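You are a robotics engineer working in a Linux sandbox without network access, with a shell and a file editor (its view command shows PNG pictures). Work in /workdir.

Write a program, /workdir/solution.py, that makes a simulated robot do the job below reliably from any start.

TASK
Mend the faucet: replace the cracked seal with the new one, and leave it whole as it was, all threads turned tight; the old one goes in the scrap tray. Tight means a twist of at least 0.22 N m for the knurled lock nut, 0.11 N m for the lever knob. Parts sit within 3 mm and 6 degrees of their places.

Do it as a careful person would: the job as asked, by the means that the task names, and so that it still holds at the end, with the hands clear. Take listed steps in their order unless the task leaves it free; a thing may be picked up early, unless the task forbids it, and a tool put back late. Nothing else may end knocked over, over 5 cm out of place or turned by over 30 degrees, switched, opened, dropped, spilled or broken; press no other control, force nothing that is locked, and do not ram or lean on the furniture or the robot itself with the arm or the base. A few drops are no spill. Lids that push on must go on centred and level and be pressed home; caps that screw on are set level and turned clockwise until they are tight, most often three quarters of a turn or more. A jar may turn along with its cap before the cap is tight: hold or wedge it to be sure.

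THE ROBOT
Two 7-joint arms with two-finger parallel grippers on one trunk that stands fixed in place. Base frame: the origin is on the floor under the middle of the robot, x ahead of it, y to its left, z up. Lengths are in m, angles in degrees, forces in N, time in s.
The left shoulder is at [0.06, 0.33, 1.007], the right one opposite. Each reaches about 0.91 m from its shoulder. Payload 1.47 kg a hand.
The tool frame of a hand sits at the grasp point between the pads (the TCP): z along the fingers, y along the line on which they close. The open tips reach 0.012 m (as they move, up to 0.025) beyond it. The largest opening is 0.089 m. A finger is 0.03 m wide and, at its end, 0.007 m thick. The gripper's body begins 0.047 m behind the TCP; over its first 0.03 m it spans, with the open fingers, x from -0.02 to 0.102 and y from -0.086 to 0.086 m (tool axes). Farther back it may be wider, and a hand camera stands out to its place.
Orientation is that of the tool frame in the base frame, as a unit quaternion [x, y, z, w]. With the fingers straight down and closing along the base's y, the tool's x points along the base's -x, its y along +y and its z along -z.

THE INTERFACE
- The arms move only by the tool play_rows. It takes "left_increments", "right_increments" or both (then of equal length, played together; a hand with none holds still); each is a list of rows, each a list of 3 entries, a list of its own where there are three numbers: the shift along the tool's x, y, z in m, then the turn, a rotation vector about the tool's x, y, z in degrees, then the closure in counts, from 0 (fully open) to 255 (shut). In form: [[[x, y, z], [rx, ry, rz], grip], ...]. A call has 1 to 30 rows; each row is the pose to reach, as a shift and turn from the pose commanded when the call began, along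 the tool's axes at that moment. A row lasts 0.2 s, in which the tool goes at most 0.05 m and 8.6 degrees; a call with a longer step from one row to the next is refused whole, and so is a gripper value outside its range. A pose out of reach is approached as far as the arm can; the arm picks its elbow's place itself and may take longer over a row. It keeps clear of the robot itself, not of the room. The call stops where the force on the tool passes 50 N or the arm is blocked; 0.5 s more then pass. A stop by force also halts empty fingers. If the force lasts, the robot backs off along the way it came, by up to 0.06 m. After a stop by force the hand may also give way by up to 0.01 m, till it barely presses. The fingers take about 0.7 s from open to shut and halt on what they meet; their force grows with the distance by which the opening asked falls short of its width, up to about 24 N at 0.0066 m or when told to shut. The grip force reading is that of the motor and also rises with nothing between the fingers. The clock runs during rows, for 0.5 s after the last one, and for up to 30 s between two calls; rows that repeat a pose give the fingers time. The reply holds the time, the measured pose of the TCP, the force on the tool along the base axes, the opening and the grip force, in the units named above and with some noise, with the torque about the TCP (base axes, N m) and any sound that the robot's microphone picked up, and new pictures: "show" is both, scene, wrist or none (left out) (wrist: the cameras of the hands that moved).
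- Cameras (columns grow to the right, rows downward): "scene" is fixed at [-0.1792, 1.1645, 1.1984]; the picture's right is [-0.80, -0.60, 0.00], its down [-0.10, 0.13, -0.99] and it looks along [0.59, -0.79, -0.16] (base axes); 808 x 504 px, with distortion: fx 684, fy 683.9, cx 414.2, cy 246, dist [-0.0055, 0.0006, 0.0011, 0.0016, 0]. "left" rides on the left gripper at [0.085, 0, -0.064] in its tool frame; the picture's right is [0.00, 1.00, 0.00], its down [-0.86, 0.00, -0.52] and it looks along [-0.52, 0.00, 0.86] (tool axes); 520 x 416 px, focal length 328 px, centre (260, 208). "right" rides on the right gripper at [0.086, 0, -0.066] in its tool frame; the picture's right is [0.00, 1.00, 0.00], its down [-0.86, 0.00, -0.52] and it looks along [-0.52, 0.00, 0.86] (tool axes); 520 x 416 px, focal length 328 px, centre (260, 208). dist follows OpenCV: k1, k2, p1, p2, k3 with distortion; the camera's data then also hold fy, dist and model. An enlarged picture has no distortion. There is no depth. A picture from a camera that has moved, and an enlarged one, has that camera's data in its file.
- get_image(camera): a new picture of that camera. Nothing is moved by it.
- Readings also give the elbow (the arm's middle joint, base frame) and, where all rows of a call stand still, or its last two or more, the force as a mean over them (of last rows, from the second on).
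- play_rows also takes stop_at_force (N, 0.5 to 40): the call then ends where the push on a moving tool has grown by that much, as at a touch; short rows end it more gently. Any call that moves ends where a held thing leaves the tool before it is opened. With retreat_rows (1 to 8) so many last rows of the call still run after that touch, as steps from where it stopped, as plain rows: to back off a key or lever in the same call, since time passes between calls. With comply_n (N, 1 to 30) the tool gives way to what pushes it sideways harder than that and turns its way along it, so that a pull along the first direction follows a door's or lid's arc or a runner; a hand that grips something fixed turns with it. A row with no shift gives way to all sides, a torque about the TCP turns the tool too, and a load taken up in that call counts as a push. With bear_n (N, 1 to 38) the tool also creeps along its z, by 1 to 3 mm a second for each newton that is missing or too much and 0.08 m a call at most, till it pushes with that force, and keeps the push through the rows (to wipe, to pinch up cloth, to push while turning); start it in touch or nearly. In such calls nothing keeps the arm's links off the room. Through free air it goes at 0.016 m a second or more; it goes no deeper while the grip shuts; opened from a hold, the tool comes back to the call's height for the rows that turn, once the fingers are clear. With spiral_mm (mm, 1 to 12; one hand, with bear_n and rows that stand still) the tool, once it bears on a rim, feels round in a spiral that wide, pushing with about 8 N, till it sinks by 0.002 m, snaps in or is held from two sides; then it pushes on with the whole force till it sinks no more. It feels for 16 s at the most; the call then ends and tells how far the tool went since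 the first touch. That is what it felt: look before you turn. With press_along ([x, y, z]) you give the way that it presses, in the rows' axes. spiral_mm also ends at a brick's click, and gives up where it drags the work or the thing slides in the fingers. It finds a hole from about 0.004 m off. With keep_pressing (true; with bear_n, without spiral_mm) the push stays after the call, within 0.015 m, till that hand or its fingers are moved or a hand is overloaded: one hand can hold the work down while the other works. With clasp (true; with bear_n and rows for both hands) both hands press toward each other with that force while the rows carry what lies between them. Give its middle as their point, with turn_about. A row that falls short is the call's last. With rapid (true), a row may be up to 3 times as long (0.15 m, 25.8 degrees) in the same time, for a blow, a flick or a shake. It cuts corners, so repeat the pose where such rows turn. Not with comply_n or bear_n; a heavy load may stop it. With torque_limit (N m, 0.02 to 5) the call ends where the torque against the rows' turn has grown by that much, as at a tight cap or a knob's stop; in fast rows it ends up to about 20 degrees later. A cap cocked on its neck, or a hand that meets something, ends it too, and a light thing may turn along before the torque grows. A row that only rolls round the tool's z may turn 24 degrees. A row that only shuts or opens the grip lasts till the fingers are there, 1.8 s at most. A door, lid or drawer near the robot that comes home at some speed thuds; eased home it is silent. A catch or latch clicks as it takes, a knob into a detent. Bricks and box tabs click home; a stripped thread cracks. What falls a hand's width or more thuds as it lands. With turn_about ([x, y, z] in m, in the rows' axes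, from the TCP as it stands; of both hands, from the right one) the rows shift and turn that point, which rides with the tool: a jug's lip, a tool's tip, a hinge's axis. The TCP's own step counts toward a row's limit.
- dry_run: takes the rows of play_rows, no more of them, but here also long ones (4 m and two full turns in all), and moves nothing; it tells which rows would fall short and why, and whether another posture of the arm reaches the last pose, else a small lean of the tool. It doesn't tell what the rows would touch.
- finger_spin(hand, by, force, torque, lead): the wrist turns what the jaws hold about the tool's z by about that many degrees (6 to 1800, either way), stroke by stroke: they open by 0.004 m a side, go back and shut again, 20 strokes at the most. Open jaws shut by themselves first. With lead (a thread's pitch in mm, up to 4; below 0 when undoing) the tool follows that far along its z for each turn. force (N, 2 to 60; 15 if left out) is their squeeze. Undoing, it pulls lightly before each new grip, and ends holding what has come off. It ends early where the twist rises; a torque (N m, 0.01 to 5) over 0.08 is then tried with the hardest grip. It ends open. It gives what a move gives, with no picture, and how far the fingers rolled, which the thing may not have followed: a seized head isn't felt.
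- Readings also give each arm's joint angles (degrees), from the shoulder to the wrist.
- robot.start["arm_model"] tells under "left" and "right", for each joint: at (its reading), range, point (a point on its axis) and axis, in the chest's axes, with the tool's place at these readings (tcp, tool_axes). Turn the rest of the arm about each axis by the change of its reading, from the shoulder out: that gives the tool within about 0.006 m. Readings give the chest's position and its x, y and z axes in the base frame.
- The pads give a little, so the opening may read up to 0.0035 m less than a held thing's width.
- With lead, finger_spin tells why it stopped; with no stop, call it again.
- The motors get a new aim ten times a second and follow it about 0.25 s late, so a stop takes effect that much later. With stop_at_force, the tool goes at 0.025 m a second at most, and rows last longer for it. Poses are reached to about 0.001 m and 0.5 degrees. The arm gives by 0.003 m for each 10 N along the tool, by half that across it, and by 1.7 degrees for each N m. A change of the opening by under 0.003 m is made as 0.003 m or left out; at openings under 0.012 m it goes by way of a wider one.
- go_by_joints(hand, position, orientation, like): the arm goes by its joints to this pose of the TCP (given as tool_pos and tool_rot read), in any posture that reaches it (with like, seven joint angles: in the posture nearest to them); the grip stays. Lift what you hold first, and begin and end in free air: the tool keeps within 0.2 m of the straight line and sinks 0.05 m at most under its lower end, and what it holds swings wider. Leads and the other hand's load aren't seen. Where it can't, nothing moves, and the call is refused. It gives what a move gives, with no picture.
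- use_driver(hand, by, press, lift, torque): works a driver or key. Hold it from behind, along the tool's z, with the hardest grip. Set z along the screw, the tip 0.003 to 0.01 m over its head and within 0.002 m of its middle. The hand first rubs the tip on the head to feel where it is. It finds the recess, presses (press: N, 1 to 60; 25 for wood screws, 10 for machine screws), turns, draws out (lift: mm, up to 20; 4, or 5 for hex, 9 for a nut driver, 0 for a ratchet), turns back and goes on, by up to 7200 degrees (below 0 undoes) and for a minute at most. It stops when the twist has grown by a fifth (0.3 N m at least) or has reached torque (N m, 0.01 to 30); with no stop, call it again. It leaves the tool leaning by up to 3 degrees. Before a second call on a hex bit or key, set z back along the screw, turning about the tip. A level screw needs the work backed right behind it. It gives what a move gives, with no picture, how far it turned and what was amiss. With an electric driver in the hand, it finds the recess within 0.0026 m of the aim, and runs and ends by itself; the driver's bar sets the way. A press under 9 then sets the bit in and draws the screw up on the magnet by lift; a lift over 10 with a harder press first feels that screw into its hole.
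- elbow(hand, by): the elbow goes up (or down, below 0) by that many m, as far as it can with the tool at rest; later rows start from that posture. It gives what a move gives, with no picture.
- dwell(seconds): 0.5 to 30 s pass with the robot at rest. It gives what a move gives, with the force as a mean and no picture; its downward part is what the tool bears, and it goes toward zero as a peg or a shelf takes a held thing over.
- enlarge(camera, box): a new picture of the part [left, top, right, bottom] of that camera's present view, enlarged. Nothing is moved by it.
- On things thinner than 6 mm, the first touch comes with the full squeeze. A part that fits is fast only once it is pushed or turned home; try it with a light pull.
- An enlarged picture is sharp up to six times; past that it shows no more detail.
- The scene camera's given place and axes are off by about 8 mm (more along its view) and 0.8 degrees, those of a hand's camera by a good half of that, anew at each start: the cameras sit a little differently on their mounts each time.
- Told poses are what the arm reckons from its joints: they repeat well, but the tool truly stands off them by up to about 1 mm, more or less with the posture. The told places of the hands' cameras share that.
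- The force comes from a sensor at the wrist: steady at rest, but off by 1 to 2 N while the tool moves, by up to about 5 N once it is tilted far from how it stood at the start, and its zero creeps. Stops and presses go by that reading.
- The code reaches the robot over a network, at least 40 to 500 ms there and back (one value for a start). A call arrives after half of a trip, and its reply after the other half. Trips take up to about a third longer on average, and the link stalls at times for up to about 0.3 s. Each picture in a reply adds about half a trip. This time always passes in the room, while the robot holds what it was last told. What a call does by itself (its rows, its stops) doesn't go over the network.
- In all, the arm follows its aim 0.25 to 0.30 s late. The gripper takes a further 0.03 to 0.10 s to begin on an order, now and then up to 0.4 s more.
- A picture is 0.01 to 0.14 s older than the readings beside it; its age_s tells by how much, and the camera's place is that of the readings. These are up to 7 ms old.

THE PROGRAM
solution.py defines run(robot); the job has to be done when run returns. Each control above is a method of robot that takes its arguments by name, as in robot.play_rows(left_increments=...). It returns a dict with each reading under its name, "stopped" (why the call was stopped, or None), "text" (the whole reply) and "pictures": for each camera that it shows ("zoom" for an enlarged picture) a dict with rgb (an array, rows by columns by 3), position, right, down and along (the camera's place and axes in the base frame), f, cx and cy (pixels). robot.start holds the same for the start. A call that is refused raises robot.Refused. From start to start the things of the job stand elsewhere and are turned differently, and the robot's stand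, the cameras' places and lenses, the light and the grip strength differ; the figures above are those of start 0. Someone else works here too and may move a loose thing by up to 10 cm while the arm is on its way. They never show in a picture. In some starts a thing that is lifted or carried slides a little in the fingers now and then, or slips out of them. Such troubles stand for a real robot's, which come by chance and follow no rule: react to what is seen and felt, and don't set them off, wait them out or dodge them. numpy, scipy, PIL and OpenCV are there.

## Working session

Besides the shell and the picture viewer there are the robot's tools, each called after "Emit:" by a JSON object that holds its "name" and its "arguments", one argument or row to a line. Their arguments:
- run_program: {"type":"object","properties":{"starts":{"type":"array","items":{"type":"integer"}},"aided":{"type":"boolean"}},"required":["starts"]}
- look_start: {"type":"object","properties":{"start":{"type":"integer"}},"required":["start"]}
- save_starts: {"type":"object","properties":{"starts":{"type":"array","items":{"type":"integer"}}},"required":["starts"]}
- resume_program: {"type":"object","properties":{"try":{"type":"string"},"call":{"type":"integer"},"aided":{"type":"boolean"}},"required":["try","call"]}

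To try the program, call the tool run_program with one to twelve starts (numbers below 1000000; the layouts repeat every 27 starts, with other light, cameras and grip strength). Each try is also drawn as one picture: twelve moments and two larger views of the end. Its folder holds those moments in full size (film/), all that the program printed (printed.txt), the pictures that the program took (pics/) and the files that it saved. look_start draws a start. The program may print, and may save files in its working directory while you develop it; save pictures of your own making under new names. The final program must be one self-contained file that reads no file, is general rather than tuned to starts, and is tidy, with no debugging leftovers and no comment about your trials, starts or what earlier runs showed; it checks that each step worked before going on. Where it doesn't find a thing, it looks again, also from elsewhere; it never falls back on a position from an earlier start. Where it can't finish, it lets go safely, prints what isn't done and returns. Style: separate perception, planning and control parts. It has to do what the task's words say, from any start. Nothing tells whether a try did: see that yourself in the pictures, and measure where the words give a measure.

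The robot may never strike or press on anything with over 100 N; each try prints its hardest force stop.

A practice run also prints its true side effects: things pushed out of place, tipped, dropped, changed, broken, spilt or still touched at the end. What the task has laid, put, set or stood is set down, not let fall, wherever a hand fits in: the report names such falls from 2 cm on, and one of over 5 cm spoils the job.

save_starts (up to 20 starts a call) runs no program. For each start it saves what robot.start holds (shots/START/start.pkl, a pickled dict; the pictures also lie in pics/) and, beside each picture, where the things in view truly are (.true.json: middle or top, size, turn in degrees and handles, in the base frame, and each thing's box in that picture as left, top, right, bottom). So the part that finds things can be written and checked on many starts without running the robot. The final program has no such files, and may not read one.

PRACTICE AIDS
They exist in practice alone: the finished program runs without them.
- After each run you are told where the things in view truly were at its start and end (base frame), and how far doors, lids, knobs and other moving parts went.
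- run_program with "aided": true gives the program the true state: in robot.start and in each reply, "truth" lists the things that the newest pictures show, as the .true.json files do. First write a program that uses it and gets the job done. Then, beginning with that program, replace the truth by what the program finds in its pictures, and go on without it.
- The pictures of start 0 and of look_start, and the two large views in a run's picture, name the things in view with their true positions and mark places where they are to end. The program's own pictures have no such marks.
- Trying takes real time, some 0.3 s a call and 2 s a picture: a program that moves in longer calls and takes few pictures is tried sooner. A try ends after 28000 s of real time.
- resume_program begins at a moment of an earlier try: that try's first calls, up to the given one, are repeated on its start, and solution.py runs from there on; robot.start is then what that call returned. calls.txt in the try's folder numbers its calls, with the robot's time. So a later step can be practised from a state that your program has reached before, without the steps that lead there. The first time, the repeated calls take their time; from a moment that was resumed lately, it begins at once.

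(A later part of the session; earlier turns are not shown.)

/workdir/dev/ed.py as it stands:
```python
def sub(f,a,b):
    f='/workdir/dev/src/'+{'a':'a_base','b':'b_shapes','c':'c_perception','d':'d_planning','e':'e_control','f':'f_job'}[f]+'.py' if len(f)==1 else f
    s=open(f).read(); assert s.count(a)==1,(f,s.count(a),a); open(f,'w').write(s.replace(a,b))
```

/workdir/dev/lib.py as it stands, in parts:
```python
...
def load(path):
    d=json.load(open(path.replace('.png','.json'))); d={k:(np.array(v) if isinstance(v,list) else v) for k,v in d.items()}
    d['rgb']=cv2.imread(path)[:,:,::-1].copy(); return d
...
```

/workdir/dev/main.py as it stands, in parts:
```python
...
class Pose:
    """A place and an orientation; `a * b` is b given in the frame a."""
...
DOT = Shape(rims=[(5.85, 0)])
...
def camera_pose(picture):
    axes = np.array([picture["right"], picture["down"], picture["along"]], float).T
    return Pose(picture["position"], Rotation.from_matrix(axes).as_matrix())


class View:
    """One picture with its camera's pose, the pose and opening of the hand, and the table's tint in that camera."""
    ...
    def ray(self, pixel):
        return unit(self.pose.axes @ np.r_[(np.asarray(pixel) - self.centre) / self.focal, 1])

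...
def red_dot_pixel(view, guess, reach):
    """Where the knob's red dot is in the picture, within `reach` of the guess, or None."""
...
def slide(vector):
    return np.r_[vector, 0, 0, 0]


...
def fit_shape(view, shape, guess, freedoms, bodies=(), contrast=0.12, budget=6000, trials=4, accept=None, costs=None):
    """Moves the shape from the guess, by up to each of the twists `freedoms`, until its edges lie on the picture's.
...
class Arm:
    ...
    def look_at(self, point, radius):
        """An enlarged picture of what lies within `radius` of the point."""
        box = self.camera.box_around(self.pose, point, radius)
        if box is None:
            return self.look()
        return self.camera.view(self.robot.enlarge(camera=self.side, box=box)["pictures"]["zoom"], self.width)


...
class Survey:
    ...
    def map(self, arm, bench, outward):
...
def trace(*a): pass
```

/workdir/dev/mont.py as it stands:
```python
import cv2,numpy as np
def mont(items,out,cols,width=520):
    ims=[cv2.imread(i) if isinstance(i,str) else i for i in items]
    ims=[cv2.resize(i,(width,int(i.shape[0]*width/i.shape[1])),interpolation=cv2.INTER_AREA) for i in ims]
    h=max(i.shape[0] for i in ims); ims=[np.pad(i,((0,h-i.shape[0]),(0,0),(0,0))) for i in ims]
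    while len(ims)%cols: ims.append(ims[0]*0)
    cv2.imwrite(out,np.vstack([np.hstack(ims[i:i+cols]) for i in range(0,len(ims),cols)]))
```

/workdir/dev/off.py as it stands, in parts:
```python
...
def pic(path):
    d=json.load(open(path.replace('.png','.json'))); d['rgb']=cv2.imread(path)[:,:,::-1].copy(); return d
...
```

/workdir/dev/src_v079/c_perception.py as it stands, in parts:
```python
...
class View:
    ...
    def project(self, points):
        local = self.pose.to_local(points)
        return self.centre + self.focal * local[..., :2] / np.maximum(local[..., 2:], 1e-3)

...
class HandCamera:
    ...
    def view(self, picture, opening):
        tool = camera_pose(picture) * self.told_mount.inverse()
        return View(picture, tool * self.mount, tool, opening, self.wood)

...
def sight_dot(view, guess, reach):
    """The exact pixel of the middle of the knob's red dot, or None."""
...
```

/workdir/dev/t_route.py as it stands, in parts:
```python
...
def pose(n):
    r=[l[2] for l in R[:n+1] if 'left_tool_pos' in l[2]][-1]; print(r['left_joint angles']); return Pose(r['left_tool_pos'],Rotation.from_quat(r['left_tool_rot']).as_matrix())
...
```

```bash
cd /workdir/dev; sed -n 1,254p src/c_perception.py
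```

```text
# =============================================================================
# Perception
# =============================================================================

def camera_pose(picture):
    axes = np.array([picture["right"], picture["down"], picture["along"]], float).T
    return Pose(picture["position"], Rotation.from_matrix(axes).as_matrix())


class View:
    """One picture with its camera's pose, the pose and opening of the hand, and the table's tint in that camera."""

    def __init__(self, picture, pose, tool=None, opening=FULL_OPENING, wood=None):
        self.pose, self.tool, self.opening, self.wood = pose, tool, opening, wood
        self.focal = np.array([picture["f"], picture.get("fy", picture["f"])], float)
        self.centre = np.array([picture["cx"], picture["cy"]], float) - 0.5
        rgb = np.asarray(picture["rgb"])
        if picture.get("dist") is not None:
            matrix = np.array([[self.focal[0], 0, self.centre[0]], [0, self.focal[1], self.centre[1]], [0, 0, 1]])
            rgb = cv2.undistort(rgb, matrix, np.array(picture["dist"], float))
        self.rgb = rgb.astype(np.float32)
        self.size = np.array(rgb.shape[1::-1])
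        self.tensors = {}

    def project(self, points):
        local = self.pose.to_local(points)
        return self.centre + self.focal * local[..., :2] / np.maximum(local[..., 2:], 1e-3)

    def ray(self, pixel):
        return unit(self.pose.axes @ np.r_[(np.asarray(pixel) - self.centre) / self.focal, 1])

    def on_level(self, pixel, z):
        ray = self.ray(pixel)
        return self.pose.origin + ray * (z - self.pose.origin[2]) / ray[2]

    def scale(self, point):
        """Pixels per m at the point."""
        return self.focal[0] / max(self.pose.to_local(point)[2], 0.02)

    def shows(self, points, border=2):
        pixels = self.project(points)
        return np.all((pixels >= border) & (pixels < self.size - 1 - border), axis=-1)


class HandCamera:
    """A hand's camera: where it is told to sit on the tool, and where it has been found to sit."""

    def __init__(self, picture, tool):
        self.told_mount = tool.inverse() * camera_pose(picture)
        self.mount = self.told_mount
        self.error = 0.008  # how far off it may see a near thing
        self.lens = View(picture, Pose())
        self.wood = None

    def view(self, picture, opening):
        tool = camera_pose(picture) * self.told_mount.inverse()
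        return View(picture, tool * self.mount, tool, opening, self.wood)

    def box_around(self, tool, point, radius):
        """The part of the picture that shows a ball around the point, or None if that is most of it."""
        local = (tool * self.mount).to_local(point)
        size = self.lens.size
        half = max(self.lens.scale(local) * radius / unit(local)[2], size[1] / 12) * size / size[1]
        if half[1] > 0.45 * size[1]:
            return None
        middle = np.clip(self.lens.project(local), half, size - half)
        return [int(v) for v in np.round(np.r_[middle - half, middle + half])]

    def tool_for(self, point, distance, yaw, tilt):
        """The tool pose from which the camera looks right at the point."""
        axes = tool_axes(yaw, tilt)
        return Pose(point - axes @ self.mount.to_world([0, 0, distance]), axes)


def speckle_map(view):
    """High where the picture is finely speckled in all directions, as the stone slab is."""
    grey = cv2.GaussianBlur(view.rgb.mean(2), (0, 0), 0.7)
    fine = np.sqrt(np.maximum(cv2.cornerMinEigenVal(grey, 3, 3), 0))
    coarse = cv2.GaussianBlur(grey, (0, 0), 3)
    edges = np.hypot(cv2.Sobel(coarse, -1, 1, 0), cv2.Sobel(coarse, -1, 0, 1)) / 8
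    low = ndimage.percentile_filter((fine - 0.85 * edges)[::2, ::2], 15, size=8)
    return cv2.GaussianBlur(cv2.resize(low, tuple(int(v) for v in view.size)), (0, 0), 6)


def slab_pixel(view):
    """The middle of the speckled slab in the picture, or None."""
    speckle = speckle_map(view)
    if speckle.max() < 0.8:
        return None
    rows, columns = np.nonzero(speckle > 0.4 * speckle.max())
    pixels, peak = np.c_[columns, rows], np.unravel_index(speckle.argmax(), speckle.shape)[::-1]
    return pixels[np.linalg.norm(pixels - peak, axis=1) < 110].mean(0)


def meeting_point(origins, rays):
    """The point nearest to all rays, and its largest distance from one."""
    across = np.eye(3) - np.einsum("ni,nj->nij", rays, rays)
    point = np.linalg.lstsq(across.sum(0), np.einsum("nij,nj->i", across, origins), rcond=None)[0]
    return point, np.linalg.norm(np.einsum("nij,nj->ni", across, point - origins), axis=1).max()


def redness(rgb):
    red, green, blue = np.moveaxis(rgb, -1, 0)
    return np.minimum(2 * (red - green), red + blue - 2 * green) / (red + green + blue + 40)


def red_dot_pixel(view, guess, reach):
    """Where the knob's red dot is in the picture, within `reach` of the guess, or None."""
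    scale = view.scale(guess)
    radius = 0.0062 * scale
    shrink = max(1.0, radius / 6)
    red = cv2.resize(redness(cv2.GaussianBlur(view.rgb, (0, 0), 0.5 + shrink / 2)), None, fx=1 / shrink, fy=1 / shrink)
    radius /= shrink
    half = int(2.3 * radius) + 1
    distance = np.hypot(*np.mgrid[-half:half + 1, -half:half + 1])
    core = (distance < 0.75 * radius).astype(np.float32)
    around = cv2.dilate(cv2.blur(red, (3, 3)), ((distance > 1.8 * radius) & (distance < 2.3 * radius)).astype(np.uint8))
    score = cv2.filter2D(red, -1, core / core.sum()) - np.maximum(around, 0)
    pixels = (np.stack(np.mgrid[:red.shape[0], :red.shape[1]][::-1], -1) + 0.5) * shrink - 0.5
    score[np.linalg.norm(pixels - view.project(guess), axis=-1) > reach * scale] = -1
    best = np.unravel_index(score.argmax(), score.shape)
    trace('dot score', score[best])
    return pixels[best] if score[best] > 0.03 else None


def edge_tensor(view, blur):
    """Products of the colour picture's slopes, scaled so that an edge gives about its relative contrast."""
    blur = round(2 ** (round(2 * np.log2(blur)) / 2), 2)
    if blur not in view.tensors:
        smooth = cv2.GaussianBlur(view.rgb, (0, 0), blur)
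        level = cv2.GaussianBlur(view.rgb.mean(2), (0, 0), 3 + 2 * blur) + 30
        gain = (2.5 * (blur + 0.7) / 8 / level)[..., None]
        dx, dy = cv2.Sobel(smooth, -1, 1, 0) * gain, cv2.Sobel(smooth, -1, 0, 1) * gain
        view.tensors[blur] = np.dstack([(dx * dx).mean(2), (dx * dy).mean(2), (dy * dy).mean(2)])
    return view.tensors[blur]


def sample(image, pixels):
    flat = pixels.reshape(-1, 2).astype(np.float32)
    padded = np.vstack([flat, np.zeros((-len(flat) % 1024, 2), np.float32)]).reshape(-1, 1024, 2)
    values = cv2.remap(image, padded, None, cv2.INTER_LINEAR)
    return values.reshape(-1, *image.shape[2:])[:len(flat)].reshape(*pixels.shape[:-1], *image.shape[2:])


def inside_fingers(points, opening):
    """Whether points of the tool frame lie in a finger."""
    outward, back = np.abs(points[..., 1]) - opening / 2, tip_reach(opening) - points[..., 2]
    return (np.abs(points[..., 0]) < PAD_HALF_WIDTH + 0.001) & (back > -0.001) & (outward > -0.0005) \
        & (outward < 0.01 + 0.5 * back)


def hidden(view, points, bodies=()):
    """Whether the fingers or the bodies, given as (shape, pose), hide each point from the camera."""
    steps = np.r_[np.arange(0.0005, 0.01, 0.0005), np.arange(0.01, 0.16, 0.0015)]
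    rays = points[:, None] + unit(view.pose.origin - points)[:, None] * steps[:, None]
    blocked = np.zeros(rays.shape[:2], bool)
    for shape, pose in bodies:
        blocked |= shape.contains(pose.to_local(rays))
    covered = blocked.any(1)
    if view.tool is not None:
        depths = np.arange(0.03, 0.125, 0.002)
        near = view.pose.origin + unit(points - view.pose.origin)[:, None] * depths[:, None]
        ahead = depths < np.linalg.norm(points - view.pose.origin, axis=1)[:, None]
        covered |= (inside_fingers(view.tool.to_local(near), view.opening) & ahead).any(1)
    return covered | ~view.shows(points, 3)


def edge_support(view, points, directions, pose, twists, blur, contrast):
    """For each twist of the pose, how well the picture's edges lie on the given ones (0 to 1)."""
    tensor, scores = edge_tensor(view, blur), []
    for chunk in np.array_split(twists, 1 + len(twists) * len(points) // 400000):
        axes = Rotation.from_rotvec(chunk[:, 3:], degrees=True).as_matrix() @ pose.axes
        world = points @ axes.transpose(0, 2, 1) + (pose.origin + chunk[:, :3])[:, None]
        pixels = view.project(world)
        u, v = np.moveaxis(unit(view.project(world + 1e-4 * directions @ axes.transpose(0, 2, 1)) - pixels), -1, 0)
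        xx, xy, yy = np.moveaxis(sample(tensor, pixels), -1, 0)
        along = np.maximum(xx * u * u + 2 * xy * u * v + yy * v * v, 0)
        across = np.maximum(xx + yy - along, 0)
        scores.append(((np.sqrt(across) - np.sqrt(along)) / (np.sqrt(xx + yy) + contrast)).mean(1))
    return np.concatenate(scores)


@dataclass
class Fit:
    pose: Pose
    score: float


def best_of(fits):
    return max(fits, key=lambda fit: fit.score)


def slide(vector):
    return np.r_[vector, 0, 0, 0]


def swivel(vector, about=(0, 0, 0)):
    """A turn by the rotation vector about a point that is given relative to the pose's origin."""
    return np.r_[np.cross(about, np.radians(vector)), vector]


def level_slides(reach):
    return [slide([reach, 0, 0]), slide([0, reach, 0])]


def fit_shape(view, shape, guess, freedoms, bodies=(), contrast=0.12, budget=6000, trials=4, accept=None, costs=None):
    """Moves the shape from the guess, by up to each of the twists `freedoms`, until its edges lie on the picture's.

    `costs` are taken off the score for the full use of each freedom; `accept` can turn down a pose.
    """
    def scores_of(shares, blur):
        support = edge_support(view, points, directions, guess, shares @ freedoms, max(1, blur), contrast)
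        return support if costs is None else support - np.abs(shares) @ costs

    def visible(pose):
        points, directions = shape.edges(pose.to_local(view.pose.origin))
        seen = ~hidden(view, pose.to_world(points), [(shape, pose), *bodies])
        return points[seen], directions[seen]

    points, directions = visible(guess)
    if len(points) < 10:
        return Fit(guess, 0.0)
    freedoms, home = np.array(freedoms, float), view.project(guess.to_world(points))
    moved = np.array([view.project(guess.nudged(twist / 50).to_world(points)) for twist in freedoms])
    travel = 50 * np.percentile(np.linalg.norm(moved - home, axis=-1), 90, axis=1) + 1e-6
    pitch = 1.5
    while np.prod(2 * np.ceil(travel / pitch) + 1) > budget:
        pitch *= 1.15
    counts = np.ceil(travel / pitch).astype(int)
    grid = np.stack(np.meshgrid(*[np.arange(-n, n + 1) / n for n in counts], indexing="ij"), -1)
    shares = grid.reshape(-1, len(counts))
    scores = scores_of(shares, 0.55 * pitch)
    peaks = np.flatnonzero(ndimage.maximum_filter(scores.reshape(grid.shape[:-1]), 3).ravel() == scores)
    around = np.stack(np.meshgrid(*[[0, -1, 1]] * len(counts)), -1).reshape(-1, len(counts))
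    best = Fit(guess, 0.0)
    for peak in peaks[np.argsort(-scores[peaks])][:trials]:
        share, step = shares[peak], pitch * 0.7
        points, directions = visible(guess.nudged(share @ freedoms))
        if len(points) < 10:
            continue
        while step > 0.06:
            for _ in range(6):
                tried = np.clip(share + around * step / travel, -1.15, 1.15)
                support = scores_of(tried, 0.8 * step)
                share = tried[support.argmax()]
                if support.argmax() == 0:
                    break
            step /= 2
        pose = guess.nudged(share @ freedoms)
        if support.max() > best.score and (accept is None or accept(pose)):
            best = Fit(pose, float(support.max()))
    return best
```

```bash
cd /workdir/dev; sed -n 130,470p src/f_job.py
```

```text
    """Finds, takes, carries and sets down things on the bench with one arm."""

    def __init__(self, arm, bench):
        self.arm, self.bench = arm, bench
        self.planner = Planner(arm.chain, arm.camera, bench)
        self.hold = None
        self.left_at = Pose(bench.foot)  # where the last part has left the jaws
        self.blocked = []  # the grasps that have failed since the last good one
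        self.other, self.waiting = None, False
        self.uncover = None  # the way to get a part from under the spout, where there is one

    def go(self, goal):
        """Goes to the goal, once the other hand has made way."""
        if not self.other.waiting:
            self.other.travel(self.other.arm.chain.waiting_pose())
        self.waiting, self.other.waiting = False, True
        self.travel(goal)

    def travel(self, goal):
        """Goes to the goal. An upper arm that has wound itself up is first turned back, if the hand is empty."""
        arm = self.arm
        if self.hold is None and abs(arm.joints[2]) > 70:
            pose = arm.chain.drawn_in(arm.chain.outward(arm.aim.origin))
            with suppress(Failure):
                self._follow_route(pose)
            if arm.pose.origin[2] > self.bench.foot[2] + 0.3:
                with suppress(arm.robot.Refused):
                    arm.swing_to(pose)
            trace('unwound', arm.joints)
        self._follow_route(goal)

    def _follow_route(self, goal):
        """Goes to the goal over the things on the bench."""
        opening = self.hold.width if self.hold else max(self.arm.width, 0.03)
        route = need(self.planner.route(self.arm.aim, goal, opening, self.hold), "there is no free way for the hand")
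        if self.hold and self.hold.part is not SPOUT and route[1].origin[2] > goal.origin[2] + 0.06:
            route = self.planner.sloped(route, self.hold)
            trace('sloped', span(route[1].origin, route[0].origin), span(route[2].origin, route[0].origin))
        for pose in route:
            self.arm.lift_elbow()
            self.arm.move(pose, step=0.03 if self.hold else 0.045, slack=0.02)
        trace('at', self.arm.pose.origin, tool_angles(self.arm.pose.axes).round(1), self.arm.joints)

    # ---- searching

    def _sweep(self, near, distance):
        """Points of the table with pictures of them: first where a thing was, then all around the faucet."""
        foot = self.bench.foot
        ring = [foot + 0.2 * heading(self.arm.chain.outward(foot) + angle) for angle in (-110, 180, 110, -55, 55, 0)]
        for point in [at_height(near, foot[2]), *sorted(ring, key=lambda spot: span(spot, near))]:
            if pose := self.planner.viewpoint(point, distance):
                self.go(pose)
                yield point, self.arm.look()

    def _pick_out(self, part, view, point):
        """Looks for the part in the picture, upright or fallen. Notes its place and returns it as it lies, or None."""
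        bench = self.bench
        taken = [pose.origin for pose in bench.places.values()] + [bench.foot]

        def possible(spot):
            on_slab = np.all(np.abs(upright(bench.foot, bench.yaw).to_local(spot)[:2]) < (0.075, 0.055))
            return on_slab == (spot[2] > bench.foot[2] + SLAB_TOP / 2) and span(spot, bench.foot) < 0.38 \
                and all(span(spot, other) > 0.025 for other in taken)

        def candidates():
            for guess, reach in [(Pose(point), 0.16)] * 2 + [(bench.on_post(SLAB_TOP), 0.07)]:
                if rough := find_lying(view, part, guess, reach, possible, least=0.18):
                    yield rough
            yield from map(Pose, bench.table.changes(view, lambda points: bench.covers(points, view.pose.origin)))

        arm, far, room = self.arm, self.arm.aim, room_for(part) + 0.01
        for rough in candidates():
            form, fit = recognise(arm.look_at(rough.origin, room), part, rough, 0.018, possible)
            if fit.score > 0.24 and (near := self.planner.viewpoint(fit.pose.origin, 0.19, slanted=True)):
                self.go(near)
                form, fit = recognise(arm.look_at(fit.pose.origin, room), part, fit.pose, 0.008, possible)
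                if fit.score > 0.3:
                    bench.places[form] = fit.pose
                    return form
                self.go(far)
            taken.append(rough.origin)
        return None

    def find(self, part, near):
        """Searches the bench for a part, and rights it if it has fallen over. Notes and returns its place, or None."""
        places = self.bench.places
        for _ in range(8):
            for form in (part, *FALLEN.get(part, ())):
                places.pop(form, None)
            self.arm.jaws(FULL_OPENING)
            sightings = (self._pick_out(part, view, point) for point, view in self._sweep(near, 0.33))
            form = next(filter(None, sightings), None)
            if form in (part, None):
                return places.get(part)
            near = places[form].origin
            if self.take(form):
                if self.is_plain():
                    self.tip_over()
                self.set_down()
                near = self.left_at.origin
                places.pop(form, None)
        raise Failure(f"the {part.name} cannot be set upright")

    def find_tray(self):
        bench = self.bench
        for _, view in self._sweep(bench.tray.origin if bench.tray else bench.foot, 0.36):
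            if tray := find_tray(view, bench.foot[2]):
                bench.tray = tray
                return tray
        raise Failure("the scrap tray is not to be found")

    # ---- holding

    def measure(self, reach=0.004, swing=5, shape=None, cost=0.04):
        """How the held part sits in the jaws now."""
        part, pose = self.hold.part, self.hold.pose
        middle = (self.arm.pose * pose).to_world([0, 0, part.shape.height * 0.6])
        view = self.arm.look_at(middle, max(part.shape.radius, 0.02) + reach + 0.006)
        shape = shape or (seal_shape(self.arm.width) if part.rubber else part.shape)
        pivot = np.zeros(3) if part is SPOUT else None
        return fit_held(view, shape, pose, reach, swing, cost, pivot, [(POST, Pose(self.bench.foot))])

    def close_on(self, part, pose):
        """Shuts the jaws on the part at that pose. Returns whether they hold it."""
        arm = self.arm
        soft = part.rubber and not self.bench.is_at_post(pose.origin)
        arm.jaws(SOFT_GRIP if soft else 0)
        trace('grip', part.name, arm.width, arm.squeeze, arm.force)
        if not (arm.squeeze > LEAST_SQUEEZE if soft else -0.004 < arm.width - part.width < 0.0035):
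            return False
        if not part.sides:
            pose = upright(pose.origin, tool_angles(arm.pose.axes)[0])
        self.hold, arm.lost_at = Hold(part, arm.pose.inverse() * pose, arm.width), None
        self.bench.places.pop(part, None)
        return True

    def release(self, opening=None):
        """Opens the jaws, and notes where the part has left them."""
        self.left_at = ((self.has_dropped() and self.arm.lost_at) or self.arm.pose) * self.hold.pose
        self.arm.jaws(opening or self.hold.part.width + 0.012)
        self.hold = None

    def has_dropped(self):
        return self.arm.width < self.hold.width - 0.008 or self.arm.squeeze < LEAST_SQUEEZE

    def is_plain(self):
        """Whether the part is held from straight above, and from its plain side."""
        return np.abs(tool_angles(self.hold.pose.axes.T)).max() < 4

    def is_steady(self):
        """Whether the held part still sits as it did when it was taken."""
        if self.has_dropped():
            return False
        before, now = self.hold.seen, self.measure()
        change = before.pose.inverse() * now.pose
        loose = 3 if self.hold.part.rubber else 1
        return now.score > max(0.15, 0.5 * before.score) and np.linalg.norm(change.origin) < 0.0016 * loose \
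            and change.lean < 3.5 * loose

    # ---- taking and setting down

    def opening_for(self, part):
        return part.width + 0.013 + 2 * self.arm.camera.error

    def _draw_out(self, part):
        """Draws a hemmed-in part into the open, by its hole or its top. Returns whether there is a way to do so."""
        arm, places = self.arm, self.bench.places
        if (plan := self.planner.drag(part, self.opening_for(part))) is None:
            return False
        touch, shift = plan
        arm.jaws(0)
        self.go(touch.shifted(UP * 0.07))
        arm.move(touch.shifted(UP * (part.shape.height + 0.012)))
        if arm.feel(touch, 3):
            arm.feel_along(-UP * 0.0015, 8)
        trace('poke', (arm.pose.origin - touch.origin) * 1000, tool_angles(touch.axes), shift, arm.stop_reason[:20], arm.force)
        arm.feel_along(shift, 7, 0.003)
        trace('drawn', (arm.pose.origin - touch.origin) * 1000, arm.stop_reason[:20], arm.force)
        places[part] = places[part].shifted((arm.pose.origin - touch.origin) * [1, 1, 0])
        arm.rise_to(touch.origin[2] + 0.07)
        return True

    def _hover(self, part):
        """Goes over the lying part, following it if it has been moved. Returns the tool pose in which to grip it."""
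        arm, places, opening = self.arm, self.bench.places, self.opening_for(part)
        near = self.left_at.origin
        for _ in range(8):
            pose = places.get(part) or need(self.find(part, near), f"the {part.name} is not to be found")
            grasp = self.planner.grasp(part, pose, opening, self.blocked)
            if grasp is None:
                freed = self._draw_out(part) or (self.uncover and self.uncover(part))
                near = pose.origin if freed else self.other.pass_over(part)
                continue
            arm.jaws(opening + 0.01)
            self.go(grasp.shifted(UP * 0.06))
            seen = find_lying(arm.look_at(pose.origin + UP * 0.005, room_for(part)), part, pose, 0.018)
            if seen is None:
                near = places.pop(part).origin
                continue
            places[part], turned = seen, wrap(seen.yaw - pose.yaw) * bool(part.sides)
            if span(seen.origin, pose.origin) < 0.006 and abs(turned) < 6:
                yaw, tilt, _ = tool_angles(grasp.axes)
                return grip_pose(part, seen.origin, yaw + turned, tilt)
        raise Failure(f"the {part.name} does not stay where it is seen")

    def take(self, part):
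        """Takes a lying part and lifts it a little. Returns whether the jaws have got it."""
        arm, opening = self.arm, self.opening_for(part)
        grasp = self._hover(part)
        arm.jaws(opening)
        arm.move(grasp.shifted(UP * (part.shape.height + 0.003)))
        open_tips, down = tip_reach(opening), -grasp.axes[2, 2]
        touching = grasp.origin[2] - part.grab - (tip_reach(part.width) - open_tips) * down
        touched = arm.feel(Pose(at_height(grasp.origin, touching - 0.004), grasp.axes), 2.5)
        error = arm.pose.origin[2] - touching if touched else 0.0
        trace('table touch', error * 1000, touched)
        if error < 0.003:
            growth = (tip_reach(SOFT_GRIP if part.rubber else part.width) - open_tips) * down
            arm.move(Pose(at_height(grasp.origin, touching + error + growth + part.grab), grasp.axes))
            if self.close_on(part, self.bench.places[part].shifted(UP * error)):
                self.hold.pose.origin[1] = 0.0
                self.hold.seen, self.blocked = self.measure(), []
                arm.rise_to(arm.aim.origin[2] + 0.05)
                return True
        self.blocked.append(grasp)
        arm.jaws(opening)
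        arm.rise_to(grasp.origin[2] + 0.06)
        return False

    def _over_free_place(self, taker, keep_off):
        """Carries the held part over a bare place of the table. Returns the tool pose that sets it there."""
        bench, hold, tried = self.bench, self.hold, []
        while len(tried) < 6 and (place := self.planner.parking(hold, taker.arm.chain, [*keep_off, *tried])):
            tried.append(place.origin)
            self.go(hold.tool_at(place).shifted(UP * 0.075))
            view = self.arm.look()
            bench.table.revise(view, place.origin, 0.045, [(LOAD, (view.tool * hold.pose).shifted(-UP * 0.006))])
            trace('park', hold.part.name, place, bench.table.room_at(place.origin))
            free = bench.table.room_at(place.origin) > hold.part.shape.radius + 0.006
            if free or hold.part.handle or self.has_dropped():
                return hold.tool_at(place)
        raise Failure(f"there is no free place for the {hold.part.name}")

    def set_down(self, taker=None, keep_off=()):
        """Sets the held part on the bare table, for this hand or the `taker`. Returns whether it is then seen there."""
        arm, bench, part = self.arm, self.bench, self.hold.part
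        goal = None if self.has_dropped() else self._over_free_place(taker or self, keep_off)
        if not self.has_dropped():
            arm.move(goal.shifted(UP * 0.032))
        if self.has_dropped():
            self.release()
            trace('dropped', part.name, self.left_at)
            return False
        arm.feel(goal.shifted(-UP * 0.03), 2.5, 0.003)
        trace('down', (arm.pose.origin - goal.origin) * 1000)
        self.release(part.width + 0.016)
        arm.rise_to(bench.foot[2] + 0.085)
        guess = upright(at_height(self.left_at.origin, bench.foot[2]), self.left_at.yaw)
        if pose := find_lying(arm.look_at(guess.origin, room_for(part) + 0.01), part, guess, 0.028):
            bench.places[part] = pose
        return pose is not None

    def pass_over(self, part):
        """Brings a lying part to where the other hand can get at it. Returns where to look for it."""
        pose = self.bench.places[part]
        need(self.planner.grasp(part, pose, self.opening_for(part)), f"the {part.name} cannot be got at")
        if not self.take(part):
            return pose.origin
        self.set_down(self.other)
        return self.left_at.origin

    def lay_in_tray(self):
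        """Lays the held seal in the scrap tray. Returns whether it has stayed in the jaws until then."""
        arm, bench, unmoved = self.arm, self.bench, False
        for _ in range(5):
            if self.has_dropped():
                break
            if (goal := self.planner.over_tray(self.hold)) is None:
                raise OutOfReach("the scrap tray is out of reach")
            self.go(goal.shifted(UP * 0.13))
            if unmoved or shows_tray(arm.look(), bench.tray):
                arm.move(goal.shifted(UP * 0.04))
                arm.feel(goal.shifted(-UP * 0.012), 2, 0.003)
                trace('in tray', (arm.pose.origin - goal.origin) * 1000, arm.width, arm.joints)
                break
            before = bench.tray
            unmoved = span(self.find_tray().origin, before.origin) < 0.005 + arm.camera.error
        else:
            raise Failure("the scrap tray does not stay where it is seen")
        laid = not self.has_dropped()
        self.release(0.056)
        arm.rise_to(arm.aim.origin[2] + 0.08)
        return laid

    def tip_over(self):
        """Turns the held, fallen part toward upright, so that it settles on its next face when it is set down."""
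        arm, hold, part = self.arm, self.hold, self.hold.part
        if part.hook:
            begin, end = need(self.planner.peg_sweep(hold), f"there is no room to turn the {part.name} over")
            self.go(begin.shifted(UP * 0.06))
            arm.feel(begin, 5, 0.004)
            arm.feel(end, 30, 0.003)
            trace('swept', (arm.pose.origin - end.origin) * 1000, arm.width, arm.stop_reason[:30], arm.joints)
            arm.rise_to(arm.aim.origin[2] + 0.06)
        axes, middle = tool_axes(0, TIPPING_TILT), hold.pose.to_world([0, 0, part.shape.height / 2])
        hold.pose = Pose(middle - axes[2] * (part.shape.radius + 0.004), axes.T @ turn("z", 180 * (part.handle < 0)))

    def fetch(self, part, over_post):
        """Brings a lying part, held upright and steady, to the pose `over_post`. False: it has fallen at the post."""
        for _ in range(8):
            if not self.take(part):
                continue
            if self.is_plain() and self.is_steady():
                self.go(self.hold.tool_at(over_post))
                if self.is_steady():
                    return True
            if not self.set_down() and self.bench.is_at_post(self.left_at.origin):
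                return False
        raise Failure(f"the {part.name} cannot be brought to the faucet")

    def let_go(self):
        """Lowers what the jaws hold until something bears it, opens them and goes up."""
        arm = self.arm
        if self.hold and not self.has_dropped():
            arm.feel(Pose(at_height(arm.aim.origin, self.bench.foot[2]), arm.aim.axes), 3, 0.005)
        arm.jaws(min(arm.width + 0.016, FULL_OPENING))
        arm.feel_along(UP * max(0.02, self.bench.foot[2] + 0.3 - arm.aim.origin[2]), 10, 0.005)


# =============================================================================
# The job
# =============================================================================

TURNS = 6  # of both threads
DRAG = 1.1  # how far the lock nut takes the spout along as it gets tight


def search_pattern(step, rings=2):
    """Level offsets: none, then rings of growing size."""
    return [np.zeros(3)] + [ring * step * heading(angle) for ring in range(1, rings + 1)
                            for angle in (0, 180, 90, 270, 45, 225, 135, 315)[:4 * ring]]
```

```bash
cd /workdir/dev; cat off.py; ls /workdir/runs | tail -14; grep -n "dot" /workdir/runs/079_start4013/trace.txt | head -20; grep -h "dot fit" /workdir/runs/07[259]_*/trace.txt | awk '{for(i=1;i<=NF;i++) if($i=="fit") print $(i+1)}' | sort -n | head -20 | tr '\n' ' '
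```

```text
"""offline helpers"""
import main,pickle,glob,json,re
from main import *
from mont import mont
np.set_printoptions(precision=4,suppress=True,linewidth=200,legacy='1.25')
def verbose(on=True): main.trace=(lambda *a: print('   ',*[f'{x:.4g}' if isinstance(x,float) else f'<{x.origin.round(4)} yaw {x.yaw:.1f} lean {x.lean:.1f}>' if isinstance(x,Pose) else x for x in a])) if on else (lambda *a:None)
def pic(path):
    d=json.load(open(path.replace('.png','.json'))); d['rgb']=cv2.imread(path)[:,:,::-1].copy(); return d
def camera_of(start):
    d=pickle.load(open(f'/workdir/shots/{start}/start.pkl','rb'))
    return HandCamera(d['pictures']['left'],Pose(d['left_tool_pos'],Rotation.from_quat(d['left_tool_rot']).as_matrix()))
def draw(view,items,bodies=(),zoom=1):
    im=np.ascontiguousarray(cv2.resize(view.rgb[:,:,::-1].astype(np.uint8),None,fx=zoom,fy=zoom,interpolation=cv2.INTER_CUBIC))
    for shape,pose,*col in items:
        P,D=shape.edges(pose.to_local(view.pose.origin)); W=pose.to_world(P); ok=~hidden(view,W,[(shape,pose),*bodies])
        for u in (view.project(W[ok])+.5)*zoom-.5: cv2.circle(im,(int(u[0]*16),int(u[1]*16)),16,col[0] if col else (0,255,0),-1,cv2.LINE_AA,4)
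    return im
def rim_map(items,rs,zs,arc=None):
    """items: (view,pose); mean edge support of circles (r,z) in mm"""
    M=np.zeros((len(zs),len(rs))); a=np.linspace(0,360,120,endpoint=False)
    for v,pose in items:
        aa=a if arc is None else azimuth(pose.to_local(v.pose.origin))+np.linspace(*arc,60)
        for i,r in enumerate(rs):
            M[:,i]+=edge_support(v,r/1000*heading(aa),heading(aa+90),pose,np.array([slide(pose.axes[:,2]*z/1000) for z in zs]),1,.12)
    return M/len(items)
def rim_peaks(M,rs,zs,n=10):
    pk=np.argwhere(ndimage.maximum_filter(M,7)==M); pk=sorted(pk,key=lambda p:-M[tuple(p)])[:n]
    return [(round(float(rs[j]),1),round(float(zs[i]),1),round(float(M[i,j]),2)) for i,j in pk]
PARTS={p.name:p for p in (KNOB,LEVER,DOME,NUT,GLIDE,TOP_SEAL,OLD_SEAL,NEW_SEAL,SPOUT)}
class Run:
    """a run's log: R.view(call) gives the calibrated View of that call's picture"""
    def __init__(s,name):
        s.dir=(glob.glob(f'/workdir/runs/{name}')+glob.glob(f'/workdir/runs/{name}*'))[0]; s.S=pickle.load(open(s.dir+'/log.pkl','rb')); s.log=s.S['log']
        st=s.log[0][2]; s.state=pickle.loads(s.S['extra'][min(s.S['extra'])]) if s.S['extra'] else None
        s.side=s.state['side'] if s.state else 'left'
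        s.cam=HandCamera(pic(s.dir+f'/pics/000_{s.side}.png'),Pose(st[s.side+'_tool_pos'],Rotation.from_quat(st[s.side+'_tool_rot']).as_matrix()))
        if s.state: s.cam.mount=Pose(*s.state['mount']); s.cam.wood=s.state['wood']; s.foot=s.state['foot']
        files=sorted(f for f in glob.glob(s.dir+'/pics/*.png') if not f.split('/')[-1].startswith('000')); files.sort(key=lambda f:int(f.split('/')[-1].split('_')[0]))
        calls=[i for i,l in enumerate(s.log) if i and l[2].get('pictures')]
        s.files=dict(zip(calls,files[-len(calls):]))
    def view(s,n):
        w=[l[2][s.side+'_gripper_width'] for l in s.log[:n+1] if s.side+'_gripper_width' in l[2]][-1]
        return s.cam.view(pic(s.files[n]),w)
    def truth(s,n): return {t['name']:t for t in s.log[n][2].get('truth') or []}
    def bench(s,n):
        d=pickle.loads(s.S['extra'][max(k for k in s.S['extra'] if k<=n)]); b=Bench(d['foot'],TableMap(d['foot']),*d['yaws'],d['peg'],d['tray'] and Pose(*d['tray']),{PARTS[k]:Pose(*v) for k,v in d['places'].items()})
        b.table.bare=d['bare']; b.table._update(); return b
def known_views(runs,part):
    """(kind,view,pose) with the part at a known height"""
    out=[]
    for R in runs:
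        txt=open(R.dir+'/trace.txt').read().split('\n'); last=None
        for i,l in enumerate(txt):
            m=re.match(rf'\[(\d+) \d+s\] lying {part.name} <\[(.*?)\] yaw (\S+) .*> (\S+) True',l)
            if m and int(m[1])>45: last=upright(np.array(m[2].split(),float),float(m[3])); out.append(('far',R.view(int(m[1])),last))
            m=re.match(rf'\[(\d+) \d+s\] grip {part.name}',l)
            if m:
                n=int(m[1])+1
                if any(x.startswith(f'[{n} ') and 'held' in x for x in txt[i:i+9]):
                    v=R.view(n)
                    if v.tool.origin[2]<.8: out.append(('near',v,last))
    return out
077_start4011
078_start4011
079_start4012
079_start4013
079_start4014
079_start4015
079_start4016
079_start4017
079_start4018
079_start4019
079_start4020
079_start4021
079_start4022
079_start4023
1:[7 11s] dot score 0.3185
2:[7 11s] dot fit 0.2578 0.8876
3:[10 15s] dot score 0.000416
4:[13 18s] dot score 0.3802
5:[13 18s] dot fit 0.3657 0.8848
6:[15 20s] dot score 0.3143
7:[15 20s] dot fit 0.2989 0.8874
0.1545 0.2578 0.2989 0.3155 0.336 0.3479 0.3657 0.4093 0.4202 0.5235 0.5782 0.6005 0.6201 0.6233 0.6361 0.653 0.6616 0.6768 0.6871 0.6961 
```

```bash
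cd /workdir/dev; grep -h "dot fit" /workdir/runs/0[5-7][0-9]_*/trace.txt | awk '{n=substr($1,2)+0; if(n<=11) for(i=1;i<=NF;i++) if($i=="fit") print $(i+2), $(i+1)}' | sort -n | awk '{a[NR]=$0} END{for(i=1;i<=8;i++) print a[i]; print "...", a[int(NR/2)], NR; for(i=NR-5;i<=NR;i++) print a[i]}'; ls /workdir/runs/079_start4013/pics | head -40; cat /workdir/runs/079_start4013/calls.txt | cut -c1-150 | head -20; grep -n "^DOT\b\|^DOT " src/*.py
```

```text
0.8815 0.6751
0.882 0.7055
0.8822 0.7442
0.8826 0.6956
0.8827 0.7211
0.8828 0.7114
0.8836 0.7532
0.8838 0.7221
... 0.9631 0.73 222
1.115 0.7211
1.115 0.7229
1.115 0.7264
1.115 0.7433
1.115 0.7842
1.116 0.7174
000_left.json
000_left.png
000_right.json
000_right.png
000_scene.json
000_scene.png
001_right.json
001_right.png
005_left.json
005_left.png
008_zoom.json
008_zoom.png
012_zoom.json
012_zoom.png
015_zoom.json
015_zoom.png
018_zoom.json
018_zoom.png
1 0.2 s get_image
2 3.8 s go_by_joints
3 7.4 s go_by_joints
4 7.5 s get_image
5 9.5 s play_rows
6 10.8 s play_rows
7 10.9 s enlarge
8 13.4 s play_rows
9 14.7 s play_rows
10 14.8 s enlarge
11 16.8 s play_rows
12 18.0 s play_rows
13 18.2 s enlarge
14 20.2 s play_rows
15 20.3 s enlarge
src/b_shapes.py:110:DOT = Shape(rims=[(5.85, 0)])
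```

```bash
cd /workdir/dev; cat > t_dot2.py <<'E'
from off import *
import sys
from multiprocessing import Pool
def one(d):
    try:
        S=pickle.load(open(d+'/log.pkl','rb'))
    except Exception as e: return None
    log=S['log']; st=log[0][2]
    zs=sorted(glob.glob(d+'/pics/*_zoom.png'))[:2]
    if not zs: return None
    side=[f for f in sorted(glob.glob(d+'/pics/*.png')) if f<zs[0]][-1].split('_')[-1][:-4]
    txt=open(d+'/trace.txt').read()
    m=re.search(r'mount .* dot \[(.*?)\]',txt)
    true=np.array(m[1].split(),float) if m else None
    out=[]
    for z in zs:
        p=pic(z); v=View(p,camera_pose(p))
        guess=v.pose.origin+0.25*v.ray(v.size/2)
        pixel=red_dot_pixel(v,guess,0.07)
        if pixel is None: out.append(None); continue
        rough=v.pose.origin+v.ray(pixel)*0.25
        fr=[slide(0.003*v.pose.axes[:,0]),slide(0.003*v.pose.axes[:,1]),slide(0.3*(rough-v.pose.origin))]
        f=fit_shape(v,DOT,Pose(rough),fr)
        out.append((f.score,np.linalg.norm(f.pose.origin-v.pose.origin)/.25, np.nan if true is None else np.linalg.norm(f.pose.origin-true), np.nan if true is None else np.linalg.norm(guess-true), np.nan if true is None else np.linalg.norm(np.cross(true-v.pose.origin,v.ray(v.size/2)))))
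    return d,out
ds=[d for d in sorted(glob.glob('/workdir/runs/0[5-7][0-9]_*')) if len(glob.glob(d+'/pics/00*'))>6]
with Pool(8) as P: R=[r for r in P.map(one,ds) if r]
A=np.array([o for d,out in R for o in out if o]); print(len(R),len(A))
print(np.nanpercentile(A,[0,2,10,50,90,98,100],axis=0))
for d,out in R:
    if any(o is None or o[0]<.55 for o in out) or '4013' in d: print(d,[None if o is None else np.round(o,3) for o in out])
E
PYTHONPATH=. timeout 500 python3 t_dot2.py
```

```text
Traceback (most recent call last):
  File "/workdir/dev/t_dot2.py", line 1, in <module>
    from off import *
  File "/workdir/dev/off.py", line 2, in <module>
    import main,pickle,glob,json,re
  File "/workdir/dev/main.py", line 9, in <module>
    import cv2
ModuleNotFoundError: No module named 'cv2'
```

```bash
cd /workdir/dev; echo "[$PYTHONPATH]"; timeout 500 python3 t_dot2.py
```

```text
120 240
[[0.6954 0.7049 0.0005 0.0012 0.0007]
 [0.7137 0.799  0.0019 0.0034 0.0018]
 [0.7239 0.9018 0.0035 0.0092 0.0056]
 [0.745  1.0065 0.0065 0.0184 0.0129]
 [0.7805 1.1166 0.0118 0.0444 0.0238]
 [0.7991 1.2314 0.0149 0.0674 0.0346]
 [0.8049 1.2525 0.0218 0.0699 0.0435]]
/workdir/runs/079_start4013 [array([0.739, 0.705,   nan,   nan,   nan]), array([0.76 , 0.746,   nan,   nan,   nan])]
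```

```bash
cd /workdir/dev; cat > e1.py <<'E'
from ed import sub
sub('c','''def sight_dot(view, guess, reach):
    """The exact pixel of the middle of the knob's red dot, or None."""''','''def sight_dot(view, guess, reach):
    """The middle of the knob's red dot, or None. The way to it is exact; its distance is judged by its size."""''')
sub('c','slide(0.1 * (rough - view.pose.origin))]','slide(0.3 * (rough - view.pose.origin))]')
sub('c','    return view.project(fit.pose.origin) if fit.score > 0.3 else None','    return fit.pose.origin if fit.score > 0.3 else None')
sub('f','''                view = arm.look_at(dot, 0.06)
                if (pixel := sight_dot(view, dot, 0.05)) is not None:
                    sightings.append((view, pixel))
''','''                view = arm.look_at(dot, 0.075)
                if (seen := sight_dot(view, dot, 0.07)) is not None:
                    sightings.append((view, view.project(seen)))
                    dot = seen
''')
sub('f','''                if (pixel := sight_dot(view, dot, 0.018)) is not None:
                    sightings.append((view, pixel))
''','''                if (seen := sight_dot(view, dot, 0.018)) is not None:
                    sightings.append((view, view.project(seen)))
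''')
E
python3 e1.py; sed -n 325,441p src/c_perception.py; grep -n "def viewpoint" -A32 src/d_planning.py
```

```text
class TableMap:
    """Where the table has been seen bare, on a grid around the faucet."""

    CELL, HALF = 0.004, 130
    SHADED = -0.3  # how cool the table can look in a shadow; the floor looks like that too

    def __init__(self, foot):
        self.foot = foot
        steps = np.arange(-self.HALF, self.HALF + 1) * self.CELL
        self.points = foot + np.stack(np.meshgrid(steps, steps, [0.0], indexing="ij"), -1)[:, :, 0]
        self.bare = np.zeros(self.points.shape[:2], bool)
        self.room = np.zeros(self.bare.shape)

    def _update(self):
        cluttered = ndimage.label(~self.bare)[0]
        specks = np.bincount(cluttered.ravel())[cluttered] <= 4
        self.room = ndimage.distance_transform_edt(self.bare | specks) * self.CELL

    def add(self, view):
        self.bare |= bare_wood(view, self.points)
        self._update()

    def revise(self, view, spot, radius, bodies):
        near = np.linalg.norm(self.points - spot, axis=-1) < radius
        points = self.points[near]
        self.bare[near] &= hidden(view, points, bodies) | bare_wood(view, points, self.SHADED)
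        self._update()

    def changes(self, view, explained):
        """The middles of the thickest spots where the table was bare and is not in this picture, unless `explained`."""
        odd = (self.room > self.CELL) & view.shows(self.points, 3) & ~bare_wood(view, self.points, self.SHADED)
        odd[odd] = ~(hidden(view, self.points[odd]) | explained(self.points[odd]))
        depth = ndimage.distance_transform_edt(ndimage.binary_fill_holes(ndimage.binary_closing(odd))) * self.CELL
        spots, count = ndimage.label(depth > 0.007)
        peaks = ndimage.maximum_position(ndimage.gaussian_filter(depth, 1), spots, range(1, count + 1)) if count else []
        return [self.points[peak] for peak in sorted(peaks, key=lambda peak: -depth[peak])[:4]]

    def room_at(self, points):
        """How far the bare table reaches around each point."""
        cells = np.round((np.asarray(points) - self.foot)[..., :2] / self.CELL).astype(int) + self.HALF
        return self.room[tuple(np.moveaxis(np.clip(cells, 0, 2 * self.HALF), -1, 0))]

    def surrounds(self, point):
        """Whether there is bare table on several sides of a small thing at the point."""
        return np.mean(self.room_at(circle(Pose(point), 0.042, 0)) > 0) > 0.5


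def fit_yaw(view, shape, guess, reach, bodies=()):
    return fit_shape(view, shape, guess, [swivel(UP * reach)], bodies)


def find_tray(view, table_z):
    """The tray's pose if the picture shows all of it, else None."""
    tint = tints(cv2.GaussianBlur(view.rgb, (0, 0), 1.0)) - view.wood
    red = ((tint[..., 1] < -0.22) & (tint[..., 0] > -0.1)).astype(np.uint8)
    red = cv2.morphologyEx(red, cv2.MORPH_OPEN, np.ones((3, 3), np.uint8))
    best = Fit(None, 0.2)
    for contour in cv2.findContours(red, cv2.RETR_EXTERNAL, cv2.CHAIN_APPROX_SIMPLE)[0]:
        corners = np.array([view.on_level(pixel, table_z + TRAY_RIM) for pixel in cv2.convexHull(contour)[:, 0]])
        (x, y), sides, yaw = cv2.minAreaRect((corners[:, :2] * 1000).astype(np.float32))
        if 80 < min(sides) and max(sides) < 150:
            guess = upright([x / 1000, y / 1000, table_z], yaw)
            fit = fit_shape(view, TRAY, guess, [*level_slides(0.015), swivel(UP * 8)])
            trace('tray', sides, fit.pose, fit.score)
            best = best_of((best, fit))
    return best.pose


def shows_tray(view, pose):
    """Whether the tray stands at that pose; the fingers may hide some of it."""
    return fit_shape(view, TRAY, pose, [*level_slides(0.005), swivel(UP * 3)]).score > 0.47


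def fit_lying(view, part, guess, reach, possible=None):
    """Fits the part where it lies within `reach` of the guess; `possible` can rule out places."""
    def accept(pose):
        return (possible is None or possible(pose.origin)) and has_colour(view, part, pose)

    if part.sides and part is not LEVER:
        return best_of(fit_shape(view, part.shape, upright(guess.origin, yaw), [*level_slides(reach), swivel(UP * 18)],
                                 trials=2, accept=accept) for yaw in range(0, 360, 30))
    wide = reach > 0.03
    fit = fit_shape(view, LEVER_HUB if part is LEVER else part.shape, guess, level_slides(reach),
                    budget=25000 if wide else 6000, trials=10 if wide else 4, accept=accept)
    if part is LEVER and fit.score:
        fit = fit_yaw(view, HANDLE, fit.pose, 180)
        fit = fit_shape(view, part.shape, fit.pose, [*level_slides(0.002), swivel(UP * 3)])
    return fit


def find_lying(view, part, guess, reach, possible=None, least=0.22):
    """The pose in which the part lies within `reach` of the guess, or None."""
    fit = fit_lying(view, part, guess, reach, possible)
    trace('lying', part.name, fit.pose, fit.score, getattr(view, 'colour', None))
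    return fit.pose if fit.score > least else None


def recognise(view, part, guess, reach, possible):
    """The form of the part, upright or fallen, that fits the picture best near the guess, and its fit."""
    fits = {form: fit_lying(view, form, guess, reach, possible) for form in (part, *FALLEN.get(part, ()))}
    trace('forms', part.name, guess, [round(fit.score, 2) for fit in fits.values()], max(fits.values(), key=lambda f: f.score).pose)
    return max(fits.items(), key=lambda item: item[1].score)


def fit_held(view, shape, held, reach, swing, cost, pivot=None, bodies=()):
    """Fits a held thing, which can slide between the pads at a cost and swing about their axis. Poses: tool frame."""
    guess, across = view.tool * held, view.tool.axes[:, 1]
    ray = unit(guess.origin - view.pose.origin)
    about = UP * 0 if pivot is None else view.tool.to_world(pivot) - guess.origin
    freedoms = [slide(reach * ray), slide(reach * unit(np.cross(across, ray))), swivel(swing * across, about),
                slide(0.0006 * across)]
    fit = fit_shape(view, shape, guess, freedoms, bodies, trials=6, costs=[cost, cost, 0.02, 0])
    return Fit(view.tool.inverse() * fit.pose, fit.score)


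256:    def viewpoint(self, point, distance, slanted=False):
257-        """A pose from which the camera looks down on the point from about that far, straight or slanted."""
258-        tilts = (0, 8, 60, 45) if slanted else (31, 45, 15, 60)
259-        options = [(self.camera.tool_for(point, distance + more, yaw, tilt), 1.2 * rank + 15 * more)
260-                   for yaw in self._yaws(point, 30) for rank, tilt in enumerate(tilts)
261-                   for more in (0, 0.04, 0.08, 0.14)]
262-        poses, costs = zip(*options)
263-        best = self.choose(poses, costs + self._overhang(poses), self.gaps(poses, FULL_OPENING) - 0.015, rises=(0.0,))
264-        return None if best is None else poses[best]
265-
266-    def grasp(self, part, pose, opening, blocked=()):
267-        """The tool pose in which to take a lying part, or None: upright if it can be, and unlike the blocked ones."""
268-        if clearance(placed(part_balls(part), [pose.shifted(UP * 0.08)]), self.bench.blocks(part))[0] < -0.002:
269-            return None
270-        yaws = pose.yaw + np.array(part.sides) if part.sides else self._yaws(pose.origin)
271-        options = [(grip_pose(part, pose.origin, yaw, tilt), (2 + tilt / 8) * (tilt > 0) + 3 * bool(part.sides and i))
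272-                   for i, yaw in enumerate(yaws) for tilt in (0, 8, 16, 25, 35, 45, 55, STEEP)]
273-        poses, costs = zip(*options)
274-        likeness = [sum(max(0, np.trace(p.axes.T @ other.axes) - 2) for other in blocked) for p in poses]
275-        costs = costs + self._overhang(poses) + 10 * np.array(likeness)
276-        best = self.choose(poses, costs, self.gaps(poses, opening, part), wanted=0.012)
277-        return None if best is None else poses[best]
278-
279-    def drag(self, part, opening):
280-        """Where the shut fingertips go down on a hemmed-in part, and a shift that draws it into the open; or None."""
281-        bench, pose = self.bench, self.bench.places[part]
282-        shifts = np.array([length * heading(angle) for length in (0.035, 0.06) for angle in range(0, 360, 15)])
283-        room = np.array([clearance(placed(part_balls(part), [pose.shifted(share * shift) for shift in shifts])
284-                                   * [1, 1, 0, 1], bench.blocks(part)) for share in (0, 0.2, 0.5, 1)])
285-        bare = bench.table.room_at(pose.origin + shifts + part.shape.radius * unit(shifts)) > 0.01
286-        order = [i for i in np.argsort(-room.sum(0)) if bare[i] and room[:, i].min() > min(room[0, i], 0) - 0.001]
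287-        touches, costs = zip(*[(poke_pose(pose.origin + UP * 0.003, yaw, tilt), abs(tilt) / 30)
288-                               for yaw in self._yaws(pose.origin) for tilt in (0, -7, 25, -25, 35, 45, 55)])
```

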